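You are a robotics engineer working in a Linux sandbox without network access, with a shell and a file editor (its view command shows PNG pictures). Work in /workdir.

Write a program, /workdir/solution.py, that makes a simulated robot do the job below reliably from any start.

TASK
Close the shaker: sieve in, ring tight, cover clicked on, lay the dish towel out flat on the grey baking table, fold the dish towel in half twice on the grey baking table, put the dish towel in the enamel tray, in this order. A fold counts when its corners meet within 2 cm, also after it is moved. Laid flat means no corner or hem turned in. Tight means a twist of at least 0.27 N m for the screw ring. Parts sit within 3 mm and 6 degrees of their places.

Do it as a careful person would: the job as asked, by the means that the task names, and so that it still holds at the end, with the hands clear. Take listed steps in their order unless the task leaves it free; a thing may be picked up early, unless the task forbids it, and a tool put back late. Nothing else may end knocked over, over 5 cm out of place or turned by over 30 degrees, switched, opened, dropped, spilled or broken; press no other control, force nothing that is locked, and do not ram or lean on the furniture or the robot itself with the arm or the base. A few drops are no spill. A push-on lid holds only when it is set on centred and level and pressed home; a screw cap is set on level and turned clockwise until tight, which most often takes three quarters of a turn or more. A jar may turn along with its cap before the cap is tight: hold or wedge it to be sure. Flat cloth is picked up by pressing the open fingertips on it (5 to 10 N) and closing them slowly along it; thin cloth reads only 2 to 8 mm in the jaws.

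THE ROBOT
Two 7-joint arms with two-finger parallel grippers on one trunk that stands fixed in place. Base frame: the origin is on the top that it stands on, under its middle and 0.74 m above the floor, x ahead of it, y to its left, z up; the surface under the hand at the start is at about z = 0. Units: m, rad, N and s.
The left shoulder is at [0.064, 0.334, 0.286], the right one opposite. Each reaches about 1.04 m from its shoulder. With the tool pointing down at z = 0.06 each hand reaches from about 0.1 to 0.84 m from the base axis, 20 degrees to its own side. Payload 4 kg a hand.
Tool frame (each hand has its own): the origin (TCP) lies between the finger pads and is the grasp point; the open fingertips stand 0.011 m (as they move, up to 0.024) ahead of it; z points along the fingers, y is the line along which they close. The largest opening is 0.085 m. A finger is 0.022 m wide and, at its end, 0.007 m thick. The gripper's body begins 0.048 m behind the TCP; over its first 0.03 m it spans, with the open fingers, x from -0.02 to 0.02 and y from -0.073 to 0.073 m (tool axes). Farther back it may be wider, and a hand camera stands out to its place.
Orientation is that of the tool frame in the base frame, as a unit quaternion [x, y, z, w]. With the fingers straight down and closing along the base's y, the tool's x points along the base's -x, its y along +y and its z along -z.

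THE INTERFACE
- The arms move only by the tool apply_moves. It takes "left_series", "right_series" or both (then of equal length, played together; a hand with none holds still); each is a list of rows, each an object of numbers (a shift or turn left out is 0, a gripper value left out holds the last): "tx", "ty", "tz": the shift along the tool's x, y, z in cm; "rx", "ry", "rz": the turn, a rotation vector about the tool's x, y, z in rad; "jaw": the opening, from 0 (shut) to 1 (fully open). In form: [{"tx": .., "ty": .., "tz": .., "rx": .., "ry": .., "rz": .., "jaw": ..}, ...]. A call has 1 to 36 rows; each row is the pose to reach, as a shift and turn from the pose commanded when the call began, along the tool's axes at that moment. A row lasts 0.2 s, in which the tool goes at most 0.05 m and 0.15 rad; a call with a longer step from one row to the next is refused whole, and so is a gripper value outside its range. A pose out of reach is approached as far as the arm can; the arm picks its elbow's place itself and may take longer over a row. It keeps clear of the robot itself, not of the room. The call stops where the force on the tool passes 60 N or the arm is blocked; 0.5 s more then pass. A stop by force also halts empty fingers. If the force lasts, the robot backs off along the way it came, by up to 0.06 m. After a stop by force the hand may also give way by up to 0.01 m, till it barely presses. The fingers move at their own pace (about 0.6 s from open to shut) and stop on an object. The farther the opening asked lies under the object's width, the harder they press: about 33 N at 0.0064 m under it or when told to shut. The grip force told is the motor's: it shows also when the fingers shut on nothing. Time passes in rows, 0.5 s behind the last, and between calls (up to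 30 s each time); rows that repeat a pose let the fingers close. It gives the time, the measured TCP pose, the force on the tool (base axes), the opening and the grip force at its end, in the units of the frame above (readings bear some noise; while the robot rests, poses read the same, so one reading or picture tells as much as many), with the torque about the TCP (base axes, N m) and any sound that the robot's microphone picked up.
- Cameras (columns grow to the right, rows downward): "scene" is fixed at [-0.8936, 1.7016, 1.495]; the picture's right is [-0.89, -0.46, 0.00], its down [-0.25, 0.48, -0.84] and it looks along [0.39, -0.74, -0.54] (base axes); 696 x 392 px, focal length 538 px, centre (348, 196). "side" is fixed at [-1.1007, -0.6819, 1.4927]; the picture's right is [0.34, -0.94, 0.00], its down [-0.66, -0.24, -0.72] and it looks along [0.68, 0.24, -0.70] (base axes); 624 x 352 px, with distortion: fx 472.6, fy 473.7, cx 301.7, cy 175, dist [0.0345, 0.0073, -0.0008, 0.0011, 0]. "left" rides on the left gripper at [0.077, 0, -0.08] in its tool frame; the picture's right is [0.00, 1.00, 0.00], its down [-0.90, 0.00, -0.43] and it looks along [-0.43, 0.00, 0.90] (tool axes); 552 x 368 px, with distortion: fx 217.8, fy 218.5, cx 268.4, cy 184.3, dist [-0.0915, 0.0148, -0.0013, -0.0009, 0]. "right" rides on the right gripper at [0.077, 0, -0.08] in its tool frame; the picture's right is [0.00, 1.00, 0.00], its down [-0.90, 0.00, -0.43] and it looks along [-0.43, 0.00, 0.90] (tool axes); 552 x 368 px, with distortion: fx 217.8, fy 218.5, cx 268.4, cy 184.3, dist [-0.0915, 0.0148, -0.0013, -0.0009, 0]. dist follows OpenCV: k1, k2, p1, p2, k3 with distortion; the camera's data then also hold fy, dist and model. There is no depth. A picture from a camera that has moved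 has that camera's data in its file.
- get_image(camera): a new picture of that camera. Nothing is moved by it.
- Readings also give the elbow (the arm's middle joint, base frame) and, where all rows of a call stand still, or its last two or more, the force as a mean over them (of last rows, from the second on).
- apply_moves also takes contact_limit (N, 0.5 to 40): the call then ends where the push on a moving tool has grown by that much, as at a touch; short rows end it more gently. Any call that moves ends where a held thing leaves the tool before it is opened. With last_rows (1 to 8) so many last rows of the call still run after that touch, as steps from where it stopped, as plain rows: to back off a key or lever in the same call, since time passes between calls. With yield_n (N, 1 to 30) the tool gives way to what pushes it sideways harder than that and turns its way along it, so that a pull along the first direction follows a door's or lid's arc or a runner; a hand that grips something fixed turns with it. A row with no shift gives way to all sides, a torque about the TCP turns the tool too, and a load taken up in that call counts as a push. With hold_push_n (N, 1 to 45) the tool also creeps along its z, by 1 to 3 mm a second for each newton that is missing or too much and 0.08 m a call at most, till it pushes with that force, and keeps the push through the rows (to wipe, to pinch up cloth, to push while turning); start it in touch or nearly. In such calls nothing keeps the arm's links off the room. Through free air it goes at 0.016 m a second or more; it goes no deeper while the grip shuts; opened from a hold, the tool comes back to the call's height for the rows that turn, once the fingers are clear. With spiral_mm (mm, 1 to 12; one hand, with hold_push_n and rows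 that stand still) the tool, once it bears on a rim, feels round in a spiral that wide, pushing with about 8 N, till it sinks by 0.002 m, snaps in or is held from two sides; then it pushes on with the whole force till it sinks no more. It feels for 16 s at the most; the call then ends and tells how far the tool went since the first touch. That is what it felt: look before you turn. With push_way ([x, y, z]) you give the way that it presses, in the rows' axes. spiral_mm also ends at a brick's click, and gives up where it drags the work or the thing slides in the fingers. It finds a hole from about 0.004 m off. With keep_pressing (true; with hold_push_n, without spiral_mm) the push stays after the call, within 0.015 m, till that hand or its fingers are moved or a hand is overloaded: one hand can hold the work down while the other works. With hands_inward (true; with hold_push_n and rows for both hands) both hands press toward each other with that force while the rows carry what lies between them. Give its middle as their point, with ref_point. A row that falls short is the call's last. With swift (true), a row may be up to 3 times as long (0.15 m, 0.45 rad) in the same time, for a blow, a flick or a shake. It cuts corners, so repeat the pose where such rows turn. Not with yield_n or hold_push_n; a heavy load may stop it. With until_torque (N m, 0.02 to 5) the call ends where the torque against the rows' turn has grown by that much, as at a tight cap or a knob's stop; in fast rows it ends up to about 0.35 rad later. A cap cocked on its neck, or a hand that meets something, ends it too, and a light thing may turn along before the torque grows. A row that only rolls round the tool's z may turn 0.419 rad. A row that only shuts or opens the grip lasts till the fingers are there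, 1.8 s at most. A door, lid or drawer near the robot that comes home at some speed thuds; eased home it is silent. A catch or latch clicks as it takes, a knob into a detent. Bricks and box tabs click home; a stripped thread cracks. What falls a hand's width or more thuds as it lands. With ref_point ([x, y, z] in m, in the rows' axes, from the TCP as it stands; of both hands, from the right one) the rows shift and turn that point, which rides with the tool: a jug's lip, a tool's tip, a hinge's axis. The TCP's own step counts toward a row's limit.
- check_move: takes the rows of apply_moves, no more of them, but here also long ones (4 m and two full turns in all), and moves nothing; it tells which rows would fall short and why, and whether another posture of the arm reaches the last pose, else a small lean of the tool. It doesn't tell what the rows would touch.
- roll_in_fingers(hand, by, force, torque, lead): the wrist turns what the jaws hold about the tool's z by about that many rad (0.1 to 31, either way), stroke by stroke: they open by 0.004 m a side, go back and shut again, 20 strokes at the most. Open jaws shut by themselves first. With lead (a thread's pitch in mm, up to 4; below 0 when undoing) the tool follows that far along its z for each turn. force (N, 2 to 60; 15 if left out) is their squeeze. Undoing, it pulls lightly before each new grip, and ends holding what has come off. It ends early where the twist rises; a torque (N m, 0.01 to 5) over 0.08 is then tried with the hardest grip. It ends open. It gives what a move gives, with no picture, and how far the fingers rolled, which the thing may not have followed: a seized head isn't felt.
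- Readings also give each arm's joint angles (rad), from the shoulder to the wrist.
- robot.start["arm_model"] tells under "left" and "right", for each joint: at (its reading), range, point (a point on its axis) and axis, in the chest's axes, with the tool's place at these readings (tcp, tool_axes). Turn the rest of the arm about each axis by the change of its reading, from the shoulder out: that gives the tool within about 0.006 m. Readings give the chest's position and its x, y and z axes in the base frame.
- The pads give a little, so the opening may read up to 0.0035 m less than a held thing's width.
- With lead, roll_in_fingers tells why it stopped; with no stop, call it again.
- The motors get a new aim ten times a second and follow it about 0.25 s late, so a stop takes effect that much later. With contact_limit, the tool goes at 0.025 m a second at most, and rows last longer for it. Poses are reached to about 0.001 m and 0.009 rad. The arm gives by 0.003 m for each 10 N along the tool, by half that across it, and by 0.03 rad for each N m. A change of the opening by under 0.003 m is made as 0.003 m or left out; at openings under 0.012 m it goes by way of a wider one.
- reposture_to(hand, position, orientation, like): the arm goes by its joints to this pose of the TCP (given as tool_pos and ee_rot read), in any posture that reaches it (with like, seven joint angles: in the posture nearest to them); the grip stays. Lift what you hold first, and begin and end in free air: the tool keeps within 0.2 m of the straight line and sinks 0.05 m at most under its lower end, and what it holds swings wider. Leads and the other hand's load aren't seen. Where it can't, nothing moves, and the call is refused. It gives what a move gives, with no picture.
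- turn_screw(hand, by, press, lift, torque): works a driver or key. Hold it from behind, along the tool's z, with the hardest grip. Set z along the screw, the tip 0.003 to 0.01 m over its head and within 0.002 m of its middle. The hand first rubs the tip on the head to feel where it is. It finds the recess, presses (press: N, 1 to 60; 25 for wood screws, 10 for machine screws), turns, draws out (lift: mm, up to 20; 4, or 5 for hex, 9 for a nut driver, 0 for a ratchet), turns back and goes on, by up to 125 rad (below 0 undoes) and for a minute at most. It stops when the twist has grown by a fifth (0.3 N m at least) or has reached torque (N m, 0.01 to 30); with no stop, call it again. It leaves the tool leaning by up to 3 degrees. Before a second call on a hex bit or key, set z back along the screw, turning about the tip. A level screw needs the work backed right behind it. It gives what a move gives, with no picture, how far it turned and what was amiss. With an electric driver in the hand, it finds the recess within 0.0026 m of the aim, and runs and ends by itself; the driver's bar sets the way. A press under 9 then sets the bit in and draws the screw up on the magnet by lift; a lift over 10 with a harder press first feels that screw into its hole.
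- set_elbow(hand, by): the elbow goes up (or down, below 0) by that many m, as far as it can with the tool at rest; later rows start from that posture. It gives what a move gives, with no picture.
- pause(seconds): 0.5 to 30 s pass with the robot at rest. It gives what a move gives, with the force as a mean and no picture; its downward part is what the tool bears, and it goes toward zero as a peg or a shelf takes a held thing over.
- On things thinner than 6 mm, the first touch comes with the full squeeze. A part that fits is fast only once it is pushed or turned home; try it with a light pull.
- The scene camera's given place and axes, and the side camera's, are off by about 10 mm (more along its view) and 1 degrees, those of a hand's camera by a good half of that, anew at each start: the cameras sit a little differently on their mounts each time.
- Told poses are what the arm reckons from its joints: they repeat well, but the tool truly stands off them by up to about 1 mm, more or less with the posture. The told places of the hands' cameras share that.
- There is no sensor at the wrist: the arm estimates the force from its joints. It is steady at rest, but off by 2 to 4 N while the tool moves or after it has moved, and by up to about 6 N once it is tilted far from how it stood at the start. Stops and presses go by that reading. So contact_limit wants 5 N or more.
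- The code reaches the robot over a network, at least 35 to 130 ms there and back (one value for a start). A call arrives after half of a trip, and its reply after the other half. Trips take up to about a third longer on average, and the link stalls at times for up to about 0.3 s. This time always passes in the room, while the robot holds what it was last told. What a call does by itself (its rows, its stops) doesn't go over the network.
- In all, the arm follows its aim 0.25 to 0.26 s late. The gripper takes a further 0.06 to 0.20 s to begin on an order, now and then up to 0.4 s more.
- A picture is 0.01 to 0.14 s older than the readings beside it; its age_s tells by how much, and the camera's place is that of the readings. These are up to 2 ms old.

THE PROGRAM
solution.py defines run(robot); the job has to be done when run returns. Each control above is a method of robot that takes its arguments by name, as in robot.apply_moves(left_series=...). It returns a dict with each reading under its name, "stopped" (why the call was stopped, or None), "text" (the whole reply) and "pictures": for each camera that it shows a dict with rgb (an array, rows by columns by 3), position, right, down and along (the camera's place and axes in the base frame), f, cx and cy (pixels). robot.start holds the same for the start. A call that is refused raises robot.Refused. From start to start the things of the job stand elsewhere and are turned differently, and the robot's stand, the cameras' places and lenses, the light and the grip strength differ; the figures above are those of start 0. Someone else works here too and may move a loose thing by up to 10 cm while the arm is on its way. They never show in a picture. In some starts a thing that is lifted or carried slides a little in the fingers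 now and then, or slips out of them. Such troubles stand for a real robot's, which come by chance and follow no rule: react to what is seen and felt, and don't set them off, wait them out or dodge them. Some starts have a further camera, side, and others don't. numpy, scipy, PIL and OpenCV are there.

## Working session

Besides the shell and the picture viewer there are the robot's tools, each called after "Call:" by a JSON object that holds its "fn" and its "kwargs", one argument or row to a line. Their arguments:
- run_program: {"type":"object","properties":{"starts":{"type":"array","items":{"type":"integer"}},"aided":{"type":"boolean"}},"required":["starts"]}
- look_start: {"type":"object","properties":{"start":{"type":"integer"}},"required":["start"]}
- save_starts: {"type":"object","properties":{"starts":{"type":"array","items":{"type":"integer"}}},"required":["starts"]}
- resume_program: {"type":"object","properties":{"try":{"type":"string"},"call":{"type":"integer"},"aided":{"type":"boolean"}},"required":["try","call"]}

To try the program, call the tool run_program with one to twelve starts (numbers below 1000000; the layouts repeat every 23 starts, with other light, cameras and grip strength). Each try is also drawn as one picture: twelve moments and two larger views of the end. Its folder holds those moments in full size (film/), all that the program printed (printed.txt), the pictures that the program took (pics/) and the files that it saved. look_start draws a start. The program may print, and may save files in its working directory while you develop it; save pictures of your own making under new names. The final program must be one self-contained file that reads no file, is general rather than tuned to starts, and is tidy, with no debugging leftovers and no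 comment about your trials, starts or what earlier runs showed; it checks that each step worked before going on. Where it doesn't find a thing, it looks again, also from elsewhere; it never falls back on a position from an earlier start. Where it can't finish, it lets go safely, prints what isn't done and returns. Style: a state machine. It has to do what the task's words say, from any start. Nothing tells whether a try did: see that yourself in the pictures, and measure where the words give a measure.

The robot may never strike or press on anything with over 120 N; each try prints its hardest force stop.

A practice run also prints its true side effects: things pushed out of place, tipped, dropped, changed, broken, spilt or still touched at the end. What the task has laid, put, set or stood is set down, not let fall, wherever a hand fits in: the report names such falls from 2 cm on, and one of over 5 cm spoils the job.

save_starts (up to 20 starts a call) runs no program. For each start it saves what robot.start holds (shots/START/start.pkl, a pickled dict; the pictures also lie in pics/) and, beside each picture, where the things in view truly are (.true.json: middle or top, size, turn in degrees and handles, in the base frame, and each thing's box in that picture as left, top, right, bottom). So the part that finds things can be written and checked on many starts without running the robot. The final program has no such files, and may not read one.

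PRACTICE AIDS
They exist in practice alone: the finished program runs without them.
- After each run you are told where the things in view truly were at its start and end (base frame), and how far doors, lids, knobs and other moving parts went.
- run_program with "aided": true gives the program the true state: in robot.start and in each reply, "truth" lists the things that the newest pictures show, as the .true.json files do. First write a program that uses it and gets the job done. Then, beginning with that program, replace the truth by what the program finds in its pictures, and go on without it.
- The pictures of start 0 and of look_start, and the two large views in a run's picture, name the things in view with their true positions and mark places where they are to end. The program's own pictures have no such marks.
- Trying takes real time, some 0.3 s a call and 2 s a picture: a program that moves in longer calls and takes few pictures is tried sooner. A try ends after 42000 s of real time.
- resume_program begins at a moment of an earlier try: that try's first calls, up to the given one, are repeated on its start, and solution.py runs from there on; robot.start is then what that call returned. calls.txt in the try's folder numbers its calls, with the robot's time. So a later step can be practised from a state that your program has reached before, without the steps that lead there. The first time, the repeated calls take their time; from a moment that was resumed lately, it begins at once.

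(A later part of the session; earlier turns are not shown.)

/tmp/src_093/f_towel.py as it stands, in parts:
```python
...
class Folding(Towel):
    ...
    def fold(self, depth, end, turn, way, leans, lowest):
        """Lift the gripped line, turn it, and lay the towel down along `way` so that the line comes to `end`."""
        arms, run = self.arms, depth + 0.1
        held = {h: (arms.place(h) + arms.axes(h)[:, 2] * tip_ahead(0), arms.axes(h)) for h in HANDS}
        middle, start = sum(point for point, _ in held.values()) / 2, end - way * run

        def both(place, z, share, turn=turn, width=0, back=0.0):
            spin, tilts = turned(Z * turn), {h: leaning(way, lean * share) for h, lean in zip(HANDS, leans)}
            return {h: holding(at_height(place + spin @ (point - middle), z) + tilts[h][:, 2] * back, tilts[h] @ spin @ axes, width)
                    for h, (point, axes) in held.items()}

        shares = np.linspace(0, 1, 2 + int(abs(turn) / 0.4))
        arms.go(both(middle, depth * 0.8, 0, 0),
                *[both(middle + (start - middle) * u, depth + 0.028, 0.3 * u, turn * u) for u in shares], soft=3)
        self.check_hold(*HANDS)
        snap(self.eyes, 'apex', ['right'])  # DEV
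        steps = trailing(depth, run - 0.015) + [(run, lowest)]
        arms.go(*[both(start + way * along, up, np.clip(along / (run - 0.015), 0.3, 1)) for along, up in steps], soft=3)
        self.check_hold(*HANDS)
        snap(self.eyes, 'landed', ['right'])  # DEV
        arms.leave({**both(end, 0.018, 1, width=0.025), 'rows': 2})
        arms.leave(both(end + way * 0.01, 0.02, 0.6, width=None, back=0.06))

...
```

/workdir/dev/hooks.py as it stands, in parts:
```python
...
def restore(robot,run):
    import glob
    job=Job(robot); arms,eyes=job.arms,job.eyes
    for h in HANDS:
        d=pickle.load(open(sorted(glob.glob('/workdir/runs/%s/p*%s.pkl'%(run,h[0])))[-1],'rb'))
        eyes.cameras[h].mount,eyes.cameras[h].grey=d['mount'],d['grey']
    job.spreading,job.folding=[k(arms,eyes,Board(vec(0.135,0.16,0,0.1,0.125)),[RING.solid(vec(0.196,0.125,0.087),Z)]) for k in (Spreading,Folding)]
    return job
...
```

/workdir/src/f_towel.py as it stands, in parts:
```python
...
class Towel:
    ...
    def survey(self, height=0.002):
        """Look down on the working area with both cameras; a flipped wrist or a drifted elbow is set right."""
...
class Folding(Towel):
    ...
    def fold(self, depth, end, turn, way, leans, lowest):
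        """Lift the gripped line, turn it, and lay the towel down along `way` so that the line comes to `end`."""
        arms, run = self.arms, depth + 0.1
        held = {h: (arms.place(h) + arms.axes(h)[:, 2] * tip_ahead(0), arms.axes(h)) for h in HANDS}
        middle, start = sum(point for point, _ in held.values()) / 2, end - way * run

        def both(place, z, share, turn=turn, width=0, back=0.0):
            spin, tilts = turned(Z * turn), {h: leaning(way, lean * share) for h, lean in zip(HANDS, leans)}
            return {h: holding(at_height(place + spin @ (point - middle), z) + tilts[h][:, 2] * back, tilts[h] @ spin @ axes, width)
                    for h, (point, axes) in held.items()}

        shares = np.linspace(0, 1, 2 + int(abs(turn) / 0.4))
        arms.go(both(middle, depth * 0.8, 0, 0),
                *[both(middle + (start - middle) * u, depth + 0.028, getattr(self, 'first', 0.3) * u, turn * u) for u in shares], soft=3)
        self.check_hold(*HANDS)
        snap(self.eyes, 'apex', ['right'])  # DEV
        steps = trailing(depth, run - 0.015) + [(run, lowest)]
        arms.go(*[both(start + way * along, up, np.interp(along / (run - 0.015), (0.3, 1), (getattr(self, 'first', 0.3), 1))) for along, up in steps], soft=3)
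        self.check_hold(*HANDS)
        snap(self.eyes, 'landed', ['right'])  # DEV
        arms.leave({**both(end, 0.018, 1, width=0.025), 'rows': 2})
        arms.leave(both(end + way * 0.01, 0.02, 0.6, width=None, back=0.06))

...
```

Call:
{"fn": "resume_program", "kwargs": {
  "try": "092_start4",
  "call": 340,
  "aided": true
}}

```text
start 4: the program ran to its end; ended at 627 s after 21 calls; force stops 0; side effects: none; picture: runs/093_start4/film.png
truly, at the start (base frame, m): sieve top middle [0.263, 0.23, 0.018], turned -85.0 degrees; screw ring middle [0.047, 0.229, 0.02], turned -90.0 degrees; dust cover middle [0.08, 0.115, 0.019], turned -90.0 degrees; dish towel middle [0.194, -0.237, 0.025], its own corners [[0.267, -0.345, 0.001], [0.157, -0.23, 0.001], [0.082, -0.209, 0.013], [0.257, -0.311, 0.041]], 16% lying open; grey baking table top [0.33, -0.23, 0.0], turned 90.0 degrees; towel tray top [0.133, -0.55, 0.004], turned -100.0 degrees; enamel tray middle [0.133, -0.55, 0.014], turned -100.0 degrees
truly, at the end (base frame, m): screw ring middle [0.15, 0.126, 0.094], turned 96.0 degrees; dust cover middle [0.15, 0.126, 0.109], turned -70.0 degrees; dish towel middle [0.145, -0.565, 0.008], its own corners [[0.277, -0.523, 0.011], [0.28, -0.513, 0.006], [0.284, -0.516, 0.005], [0.281, -0.532, 0.005]], 26% lying open; grey baking table top [0.33, -0.23, 0.0], turned 90.0 degrees; towel tray top [0.133, -0.55, 0.004], turned -100.0 degrees; enamel tray middle [0.133, -0.55, 0.014], turned -100.0 degrees; shaker can middle [0.15, 0.126, 0.055], turned -52.0 degrees; small drying board middle [0.135, 0.16, 0.006], turned -90.0 degrees
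truly, parts that move: pink mailer back wall turns from 90 (shut) to 0 (open) degrees: -0 at the start, -0 to -0 on the way, -0 at the end; pink mailer left outer wall turns from 90 (shut) to 0 (open) degrees: 0 at the start, 0 to 0 on the way, 0 at the end; pink mailer lid turns from 90 (shut) to 0 (open) degrees: -0 at the start, -0 to -0 on the way, -0 at the end; pink mailer left inner wall turns from 90 (shut) to 0 (open) degrees: 0 at the start, 0 to 0 on the way, 0 at the end; pink mailer left front ear turns from 90 (shut) to 0 (open) degrees: -0 at the start, -0 to -0 on the way, -0 at the end; pink mailer front wall turns from 90 (shut) to 0 (open) degrees: 0 at the start, 0 to 0 on the way, 0 at the end; pink mailer right outer wall turns from 90 (shut) to 0 (open) degrees: -0 at the start, -0 to -0 on the way, -0 at the end; pink mailer right wall top turns from 90 (shut) to 0 (open) degrees: 0 at the start, 0 to 0 on the way, 0 at the end
Done: sieve in, ring tight, cover clicked on, towel laid flat, first fold, second fold, towel in the tray
```

```bash
cd /workdir/runs; for r in 093; do echo == $r; grep -E "^(GAPS|FAILED|STATE|RECT|TRAY|INSIDE)|apply.*g[1-9]" $r*/log.txt | cut -c1-170; done; ls 093*/*.png | tr '\n' ' '
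```

```text
== 093
STATE find tray call 0 t 595.8
TRAY [0.137, -0.551, 0.0] -10 0.7343
STATE inspect quarter call 2 t 599.8
GAPS survey (541 109 6) (541 112 2) (543 110 1) (546 96 1) 01:5 32:14 03:14 12:3 02:5 13:16 0.27
RECT [[324, -88], [556, -60], [545, 112], [301, 71]] sides [233, 172, 247, 161] bulge 8 skew 10 blunt [4, 1, 7, 1]
STATE put away call 5 t 604.6
8 apply t=611.9(49) r [0.3386, -0.07, 0.0256] F[-1.9, 0.2, 9.1] w0.0040 g36
GAPS shut (523 98 6) (527 105 2) (528 104 1) (532 89 1) 01:8 32:15 03:13 12:1 02:9 13:16 0.25
10 apply t=615.0(54) r [0.4022, -0.3483, 0.0631] F[-1.3, 0.9, 0.3] w0.0040 g36
GAPS tow (473 -123 7) (473 -114 2) (475 -114 1) (486 -125 1) 01:10 32:15 03:14 12:2 02:10 13:17 0.25
12 apply t=617.4(36) r [0.2813, -0.5121, 0.1135] F[-0.9, 0.2, 0.2] w0.0040 g36
GAPS tow (428 -350 7) (431 -342 2) (433 -343 1) (439 -357 1) 01:9 32:15 03:14 12:2 02:10 13:17 0.23
14 apply t=619.3(33) r [0.1798, -0.5586, 0.1141] F[-0.7, 1.1, -0.8] w0.0040 g35
GAPS tow (377 -442 6) (380 -434 2) (381 -436 1) (382 -451 1) 01:9 32:15 03:11 12:2 02:8 13:17 0.22
16 apply t=621.8(50) r [0.0367, -0.5933, 0.0405] F[-2.0, 0.8, 2.0] w0.0040 g35
GAPS towed (276 -523 11) (280 -513 6) (283 -516 5) (281 -532 5) 01:11 32:16 03:11 12:4 02:11 13:19 0.26
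STATE inspect tray call 19 t 624.4
GAPS survey (277 -523 11) (280 -513 6) (284 -516 5) (281 -532 5) 01:11 32:16 03:11 12:5 02:11 13:19 0.26
TRAY [0.137, -0.551, 0.0] -10 0.6972
RECT [[1, -605], [234, -687], [286, -519], [49, -458]] sides [247, 176, 244, 155] bulge 5 skew 3 blunt [10, 9, 4, 1]
INSIDE -0.0086 True
TRAY [0.137, -0.551, 0.0] -10 0.6972
093_start4/film.png 093_start4/p002r.png 093_start4/p004l.png 093_start4/p005map.png 093_start4/p005r.png 093_start4/p009rshut.png 093_start4/p011rtow.png 093_start4/p013rtow.png 093_start4/p015rtow.png 093_start4/p017rtowed.png 093_start4/p021map.png 093_start4/p021r.png 
```

```bash
cd /workdir; cp -r src /tmp/src_093; python3 - <<'EOF'
s=open('src/f_towel.py').read()
s=s.replace("depth + 0.028, 0.3 * u, turn * u)","depth + 0.028, getattr(self, 'first', 0.3) * u, turn * u)")
s=s.replace("np.clip(along / (run - 0.015), 0.3, 1))","np.interp(along / (run - 0.015), (0.3, 1), (getattr(self, 'first', 0.3), 1)))")
open('src/f_towel.py','w').write(s)
EOF
cat > dev/t.py <<'EOF'
def run(robot):
    job=restore(robot,'068_start4')
    n=int(os.getcwd().split('/')[-1][:3])
    job.folding.first = {94:1.0,95:1.4}[n]
    job.until=720; job.stop=('find tray','spread','untangle','inspect')
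    job.visits['second fold']=7
    job.run('inspect half')
    job.folding.survey(0.008)
EOF
python3 dev/build.py dev/t.py; ls runs/088_start4/film | tr '\n' ' '
```

```text
00_470s.png 01_470s.png 02_495s.png 03_495s.png 04_522s.png 05_522s.png 06_552s.png 07_552s.png 08_586s.png 09_586s.png 10_603s.png 11_603s.png 
```

Call:
{"fn": "resume_program", "kwargs": {
  "try": "088_start4",
  "call": 317,
  "aided": true
}}

```text
start 4: the program ran to its end; ended at 602 s after 26 calls; force stops 0; side effects: none; picture: runs/094_start4/film.png
truly, at the start (base frame, m): sieve top middle [0.263, 0.23, 0.018], turned -85.0 degrees; screw ring middle [0.047, 0.229, 0.02], turned -90.0 degrees; dust cover middle [0.08, 0.115, 0.019], turned -90.0 degrees; dish towel middle [0.194, -0.237, 0.025], its own corners [[0.267, -0.345, 0.001], [0.157, -0.23, 0.001], [0.082, -0.209, 0.013], [0.257, -0.311, 0.041]], 16% lying open; grey baking table top [0.33, -0.23, 0.0], turned 90.0 degrees; towel tray top [0.133, -0.55, 0.004], turned -100.0 degrees; enamel tray middle [0.133, -0.55, 0.014], turned -100.0 degrees
truly, at the end (base frame, m): screw ring middle [0.15, 0.126, 0.094], turned 96.0 degrees; dust cover middle [0.15, 0.126, 0.109], turned -70.0 degrees; dish towel middle [0.434, 0.015, 0.004], its own corners [[0.543, 0.106, 0.005], [0.542, 0.111, 0.002], [0.544, 0.11, 0.001], [0.531, 0.078, 0.001]], 26% lying open; grey baking table top [0.33, -0.23, 0.0], turned 90.0 degrees; towel tray top [0.133, -0.55, 0.004], turned -100.0 degrees; shaker can middle [0.15, 0.126, 0.055], turned -52.0 degrees; small drying board middle [0.135, 0.16, 0.006], turned -90.0 degrees
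truly, parts that move: pink mailer back wall turns from 90 (shut) to 0 (open) degrees: -0 at the start, -0 to -0 on the way, -0 at the end; pink mailer left outer wall turns from 90 (shut) to 0 (open) degrees: 0 at the start, 0 to 0 on the way, 0 at the end; pink mailer lid turns from 90 (shut) to 0 (open) degrees: -0 at the start, -0 to -0 on the way, -0 at the end; pink mailer left inner wall turns from 90 (shut) to 0 (open) degrees: 0 at the start, 0 to 0 on the way, 0 at the end; pink mailer left front ear turns from 90 (shut) to 0 (open) degrees: -0 at the start, -0 to -0 on the way, -0 at the end; pink mailer front wall turns from 90 (shut) to 0 (open) degrees: 0 at the start, 0 to 0 on the way, 0 at the end
```

Call:
{"fn": "resume_program", "kwargs": {
  "try": "088_start4",
  "call": 317,
  "aided": true
}}

```text
start 4: the program ran to its end; ended at 602 s after 26 calls; force stops 0; side effects: none; picture: runs/095_start4/film.png
truly, at the start (base frame, m): sieve top middle [0.263, 0.23, 0.018], turned -85.0 degrees; screw ring middle [0.047, 0.229, 0.02], turned -90.0 degrees; dust cover middle [0.08, 0.115, 0.019], turned -90.0 degrees; dish towel middle [0.194, -0.237, 0.025], its own corners [[0.267, -0.345, 0.001], [0.157, -0.23, 0.001], [0.082, -0.209, 0.013], [0.257, -0.311, 0.041]], 16% lying open; grey baking table top [0.33, -0.23, 0.0], turned 90.0 degrees; towel tray top [0.133, -0.55, 0.004], turned -100.0 degrees; enamel tray middle [0.133, -0.55, 0.014], turned -100.0 degrees
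truly, at the end (base frame, m): screw ring middle [0.15, 0.126, 0.094], turned 96.0 degrees; dust cover middle [0.15, 0.126, 0.109], turned -70.0 degrees; dish towel middle [0.434, 0.015, 0.004], its own corners [[0.545, 0.101, 0.007], [0.544, 0.107, 0.001], [0.541, 0.113, 0.001], [0.527, 0.084, 0.001]], 27% lying open; grey baking table top [0.33, -0.23, 0.0], turned 90.0 degrees; towel tray top [0.133, -0.55, 0.004], turned -100.0 degrees; shaker can middle [0.15, 0.126, 0.055], turned -52.0 degrees; small drying board middle [0.135, 0.16, 0.006], turned -90.0 degrees
truly, parts that move: pink mailer back wall turns from 90 (shut) to 0 (open) degrees: -0 at the start, -0 to -0 on the way, -0 at the end; pink mailer left outer wall turns from 90 (shut) to 0 (open) degrees: 0 at the start, 0 to 0 on the way, 0 at the end; pink mailer lid turns from 90 (shut) to 0 (open) degrees: -0 at the start, -0 to -0 on the way, -0 at the end; pink mailer left inner wall turns from 90 (shut) to 0 (open) degrees: 0 at the start, 0 to 0 on the way, 0 at the end; pink mailer left front ear turns from 90 (shut) to 0 (open) degrees: -0 at the start, -0 to -0 on the way, -0 at the end; pink mailer front wall turns from 90 (shut) to 0 (open) degrees: 0 at the start, 0 to 0 on the way, 0 at the end
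```

```bash
cd /workdir/runs; for r in 094 095; do echo == $r; grep -E "^(GAPS|FAILED|LINE)|apply.*g[1-9]" $r*/log.txt | tail -n 9 | cut -c1-170; done
```

```text
== 094
10 apply t=580.6(28) l [0.4518, 0.1206, 0.0259] F[1.5, -0.2, 9.8] w0.0224 g1 r [0.4518, -0.0828, 0.0262] F[-0.5, 1.0, 10.9] w0.0203 g1
GAPS shut (611 -101 4) (608 -100 1) (297 -99 1) (304 -100 3) 01:4 32:7 03:307 12:311 02:314 13:304 0.46
15 apply t=585.8(29) l [0.4513, 0.1205, 0.0328] F[1.9, 0.4, -0.8] w0.0032 g35 r [0.4517, -0.0827, 0.0341] F[-1.7, 0.7, 2.9] w0.0035 g35
GAPS closed (608 -101 5) (606 -100 1) (300 -100 1) (311 -103 3) 01:4 32:11 03:297 12:306 02:308 13:295 0.46
18 apply t=591.0(64) l [0.3159, 0.1647, 0.1995] F[1.0, 2.9, -1.4] w0.0032 g35 r [0.5174, 0.1861, 0.1956] F[-3.2, 3.0, -0.8] w0.0032 g35
GAPS apex (537 233 40) (535 203 36) (540 201 24) (534 185 39) 01:30 32:22 03:48 12:13 02:35 13:18 0.07
20 apply t=594.3(33) l [0.341, -0.0881, 0.0286] F[2.3, 0.7, 0.8] w0.0032 g36 r [0.5425, -0.0669, 0.0251] F[-2.6, 5.6, 3.2] w0.0032 g35
GAPS landed (543 106 5) (543 110 2) (544 109 1) (531 77 1) 01:5 32:34 03:31 12:1 02:5 13:35 0.26
GAPS survey (543 106 5) (542 111 2) (544 110 1) (531 78 1) 01:5 32:34 03:30 12:2 02:5 13:34 0.26
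== 095
10 apply t=580.9(36) l [0.4508, 0.1204, 0.0258] F[1.1, 0.3, 8.4] w0.0216 g1 r [0.4515, -0.0835, 0.0264] F[-1.4, 0.4, 11.2] w0.0221 g1
GAPS shut (611 -101 4) (608 -100 1) (295 -98 1) (301 -99 3) 01:4 32:6 03:310 12:313 02:316 13:307 0.46
15 apply t=585.3(22) l [0.4506, 0.1203, 0.0329] F[0.5, -0.2, -0.3] w0.0035 g35 r [0.4516, -0.0834, 0.0335] F[-1.4, 0.7, 1.9] w0.0035 g35
GAPS closed (607 -101 5) (605 -100 1) (299 -101 1) (313 -104 3) 01:4 32:14 03:294 12:306 02:308 13:292 0.46
18 apply t=591.6(97) l [0.3154, 0.1608, 0.1939] F[1.3, 1.6, -0.5] w0.0032 g35 r [0.5178, 0.1817, 0.1897] F[-4.3, 4.9, -1.1] w0.0032 g35
GAPS apex (539 242 52) (536 210 43) (538 211 26) (531 190 35) 01:33 32:23 03:55 12:17 02:40 13:22 0.08
20 apply t=594.9(60) l [0.3415, -0.0877, 0.0273] F[2.3, -0.6, 0.2] w0.0035 g35 r [0.5436, -0.0659, 0.0245] F[-2.7, 6.3, 4.3] w0.0032 g35
GAPS landed (545 100 7) (544 107 1) (541 113 1) (527 84 1) 01:9 32:32 03:24 12:6 02:14 13:28 0.26
GAPS survey (545 101 7) (544 107 1) (541 113 1) (527 84 1) 01:8 32:32 03:25 12:6 02:13 13:28 0.27
```

View /workdir/runs/088_start4/film.png

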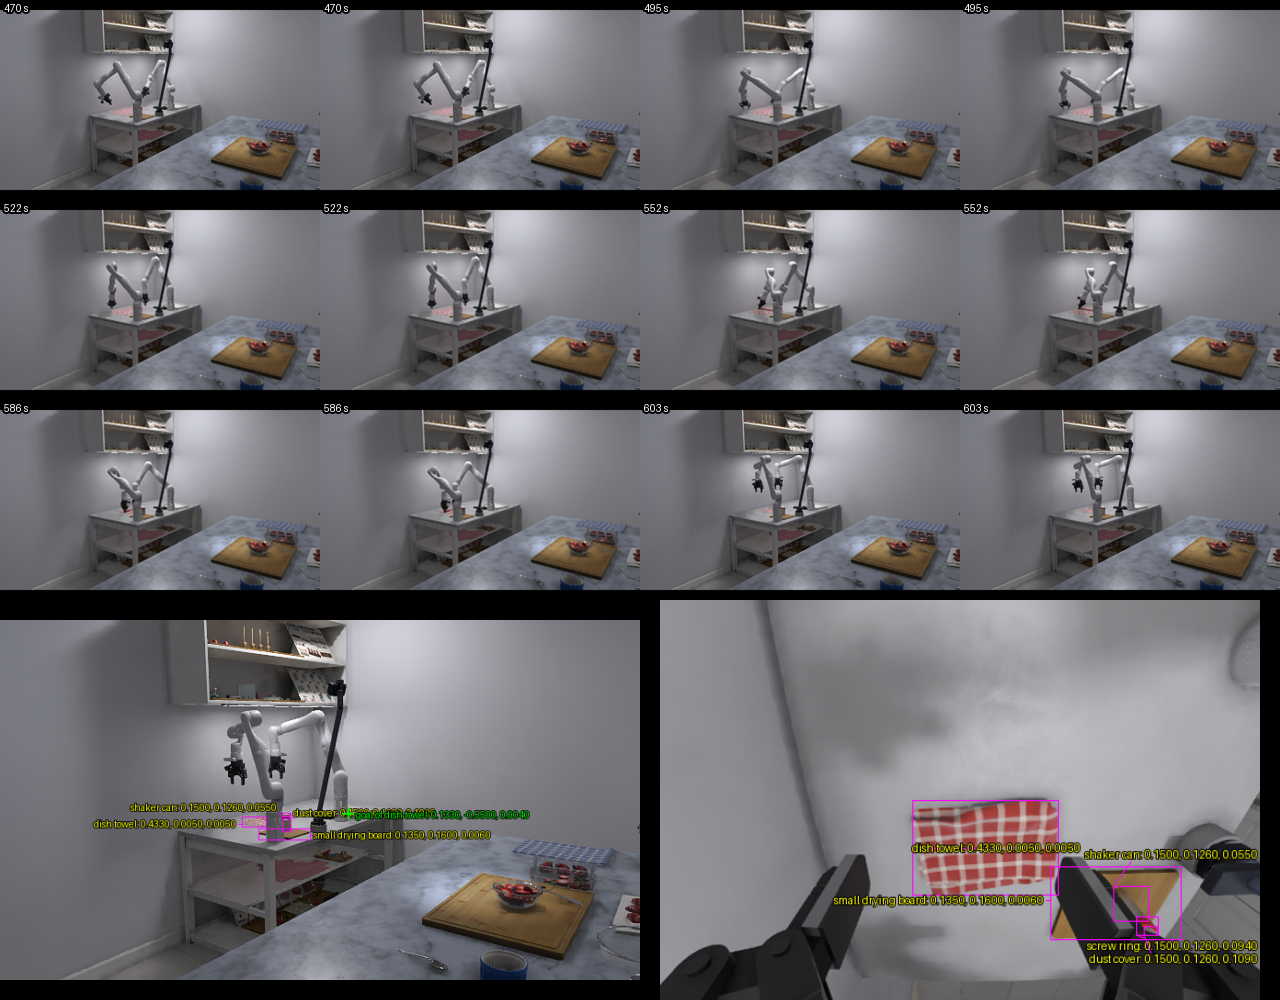

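```bash
cd /workdir; ls; wc -l src/*.py dev/*.py; cat src/z_main.py
```

```text
dev
pics
runs
shots
solution.py
src
start0
v
   279 src/a_base.py
   160 src/b_view.py
   189 src/c_parts.py
   432 src/d_shaker.py
   212 src/e_sight.py
   494 src/f_towel.py
   194 src/z_main.py
    13 dev/build.py
    62 dev/dry.py
   163 dev/e_sight_air.py
   187 dev/f_towel_air.py
   175 dev/f_towel_v1.py
    35 dev/fold_head.py
    17 dev/fold_tail.py
    19 dev/geo.py
    61 dev/hooks.py
    60 dev/lib0.py
   127 dev/lib1.py
   156 dev/lib2.py
    17 dev/mont.py
    10 dev/off.py
    16 dev/shear.py
    32 dev/spreads.py
     8 dev/t.py
    12 dev/t1.py
    25 dev/t_const.py
    11 dev/t_parts.py
    17 dev/t_parts2.py
    23 dev/t_plan.py
    20 dev/t_tips.py
    21 dev/top.py
    22 dev/tow.py
  3269 total


# ---------------------------------------------------------------- the state machine

State = collections.namedtuple('State', 'action step visits on_failure')


class Job:
    """Each state does one thing and names the next. A failure leads, by way of free hands, to the state's fallback."""

    STEPS = ('sieve in', 'ring tight', 'cover clicked on', 'towel laid flat', 'first fold', 'second fold', 'towel in the tray')

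    def __init__(self, robot):
        self.arms = Arms(robot)
        self.eyes = Eyes(self.arms)
        self.shaker = Shaker(self.arms, self.eyes)
        self.spreading = self.folding = None
        self.outline = self.corners = self.hem = self.tray = None   # what was last seen
        self.wiped, self.flaws, self.pulls = False, None, 0         # flaws: which corners could not be smoothed
        self.visits = collections.Counter()
        self.states = {
            'look round': State(self.look_round, 0, 3, 'look round'),
            'sieve': State(self.sieve, 0, 4, 'sieve'),
            'ring': State(self.ring, 1, 4, 'ring'),
            'cover': State(self.cover, 2, 4, 'cover'),
            'turn to towel': State(self.turn_to_towel, 3, 3, 'turn to towel'),
            'untangle': State(self.untangle, 3, 6, 'inspect'),
            'inspect': State(self.inspect, 3, 36, 'untangle'),
            'spread': State(self.spread, 3, 12, 'inspect'),
            'inspect corners': State(self.inspect_corners, 3, 20, 'inspect'),
            'wipe': State(self.wipe, 3, 10, 'inspect'),
            'smooth': State(self.smooth, 3, 10, 'inspect'),
            'square up': State(self.square_up, 3, 20, 'inspect'),
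            'first fold': State(self.first_fold, 4, 6, 'inspect'),
            'inspect half': State(self.inspect_half, 4, 10, 'inspect'),
            'second fold': State(self.second_fold, 5, 8, 'inspect half'),
            'find tray': State(self.find_tray, 6, 8, 'find tray'),
            'inspect quarter': State(self.inspect_quarter, 5, 10, 'inspect'),
            'put away': State(self.put_away, 6, 8, 'find tray'),
            'inspect tray': State(self.inspect_tray, 6, 4, 'inspect'),
        }

    def run(self, name='look round'):
        while name != 'done':
            state = self.states[name]
            self.visits[name] += 1
            say('STATE', name, 'call', self.arms.calls, 't', self.arms.reading['time'])  # DEV
            if name in getattr(self, 'stop', ()) or self.arms.reading['time'] > getattr(self, 'until', 1e9): return  # DEV
            if self.visits[name] > state.visits:
                return print('Not done:', ', '.join(self.STEPS[state.step:]))
            try:
                name = state.action()
            except Failed as trouble:
                print(f'{name}: {trouble}')
                say('FAILED', name, trouble)  # DEV
                self.free_hands()
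                name = state.on_failure
        print('Done:', ', '.join(self.STEPS))

    def free_hands(self):
        for _ in range(3):
            try:
                return self.spreading.let_go() if self.spreading else self.shaker.recover()
            except Failed as trouble:
                print(f'letting go: {trouble}')
                say('FAILED letting go', trouble)  # DEV

    # -- the shaker

    def look_round(self):
        self.shaker.prepare()
        return 'sieve'

    def sieve(self):
        self.shaker.put_sieve_in()
        return 'ring'

    def ring(self):
        self.shaker.screw_ring_on()
        return 'cover'

    def cover(self):
        self.shaker.click_cover_on()
        ring = RING.solid(self.shaker.can + Z * RING.seat, Z)
        self.spreading, self.folding = (kind(self.arms, self.eyes, self.shaker.board, [ring]) for kind in (Spreading, Folding))
        return 'turn to towel'

    # -- laying the towel flat

    def turn_to_towel(self):
        self.spreading.take_posture()
        return 'untangle'

    def untangle(self):
        self.wiped, self.flaws = False, None
        self.spreading.untangle(filter(self.spreading.clear, self.outline.tips()) if self.outline else ())
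        return 'inspect'

    def inspect(self):
        self.outline = None
        self.outline = self.spreading.survey()
        self.corners = self.outline.rectangle(LONG, SHORT, 0.025, stretch=(0.06, 0.28))
        if self.corners is not None and self.spreading.in_place(self.corners):
            return 'inspect corners'
        self.hem = self.outline.long_hem(self.spreading.clear)
        return 'spread' if self.hem else 'untangle'

    def inspect_corners(self):
        """Corners that lie turned over are wiped open and creased ones smoothed; spreading turns up what is tucked under."""
        missing = self.outline.bluntness(self.corners)
        if missing.max() > 0.025 and not self.wiped:
            return 'wipe'
        if self.flaws is None:
            return 'smooth'
        if not self.flaws.any():
            if abs(skew(self.corners)) > 0.002 + 0.0005 * self.pulls:
                return 'square up'
            if self.outline.rectangle(LONG, SHORT, 0.017) is not None:
                return 'first fold'
        tips = [Tip(corner - out * gap, out, PI / 2) for corner, out, gap in zip(self.corners, outward(self.corners), missing)]
        lacks = missing + self.flaws
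        self.hem = tips[:2] if lacks[:2].sum() < lacks[2:].sum() else tips[2:]
        return 'spread'

    def patience(self):
        """The longer the work takes, the more is let pass."""
        return 0.0015 * max(0, self.visits['spread'] - 4)

    def spread(self):
        self.wiped, self.flaws = False, None
        self.spreading.spread(self.hem, self.outline.centre)
        return 'inspect'

    def wipe(self):
        self.wiped, self.flaws = True, None
        for corner, out, missing in zip(self.corners, outward(self.corners), self.outline.bluntness(self.corners)):
            if missing > 0.025:
                self.spreading.wipe(corner, out, missing)
        return 'inspect'

    def smooth(self):
        """The far right corner will end on top of the others, where nothing holds it down."""
        spots, most = list(zip(self.corners, outward(self.corners))), 0.0125 + self.patience()
        far, near = (self.spreading.smooth(zip(HANDS, hem), most) for hem in (spots[1::-1], spots[2:]))
        self.flaws = np.array([corner.lack > most for corner in (far['right'], far['left'], near['left'], near['right'])])
        self.flaws[0] |= far['right'].height > most / 2
        return 'inspect'

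    def square_up(self):
        self.pulls += 1
        self.spreading.square_up(self.corners)
        return 'inspect'

    # -- folding it and putting it away

    def first_fold(self):
        self.pulls = 0
        self.folding.first_fold(self.outline, self.corners)
        return 'inspect half'

    def see_packet(self, long, short, height):
        self.outline = self.folding.survey(height)
        self.corners = self.outline.rectangle(long, short, 0.019)
        if self.corners is None:
            raise Failed('the corners do not meet')

    def inspect_half(self):
        self.see_packet(SHORT + 0.004, LONG / 2 - 0.01, 0.004)
        return 'second fold'

    def second_fold(self):
        self.folding.second_fold(self.outline, self.corners)
        return 'find tray'

    def find_tray(self):
        self.tray = self.folding.find_tray()
        return 'inspect quarter'

    def inspect_quarter(self):
        self.see_packet(LONG / 2, SHORT / 2, 0.008)
        return 'put away'

    def put_away(self):
        self.folding.put_away(self.corners, self.tray)
        return 'inspect tray'

    def inspect_tray(self):
        if not self.folding.lies_in(self.tray):
            raise Failed('the towel does not lie inside the tray')
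        return 'done'


def run(robot):
    Job(robot).run()
```

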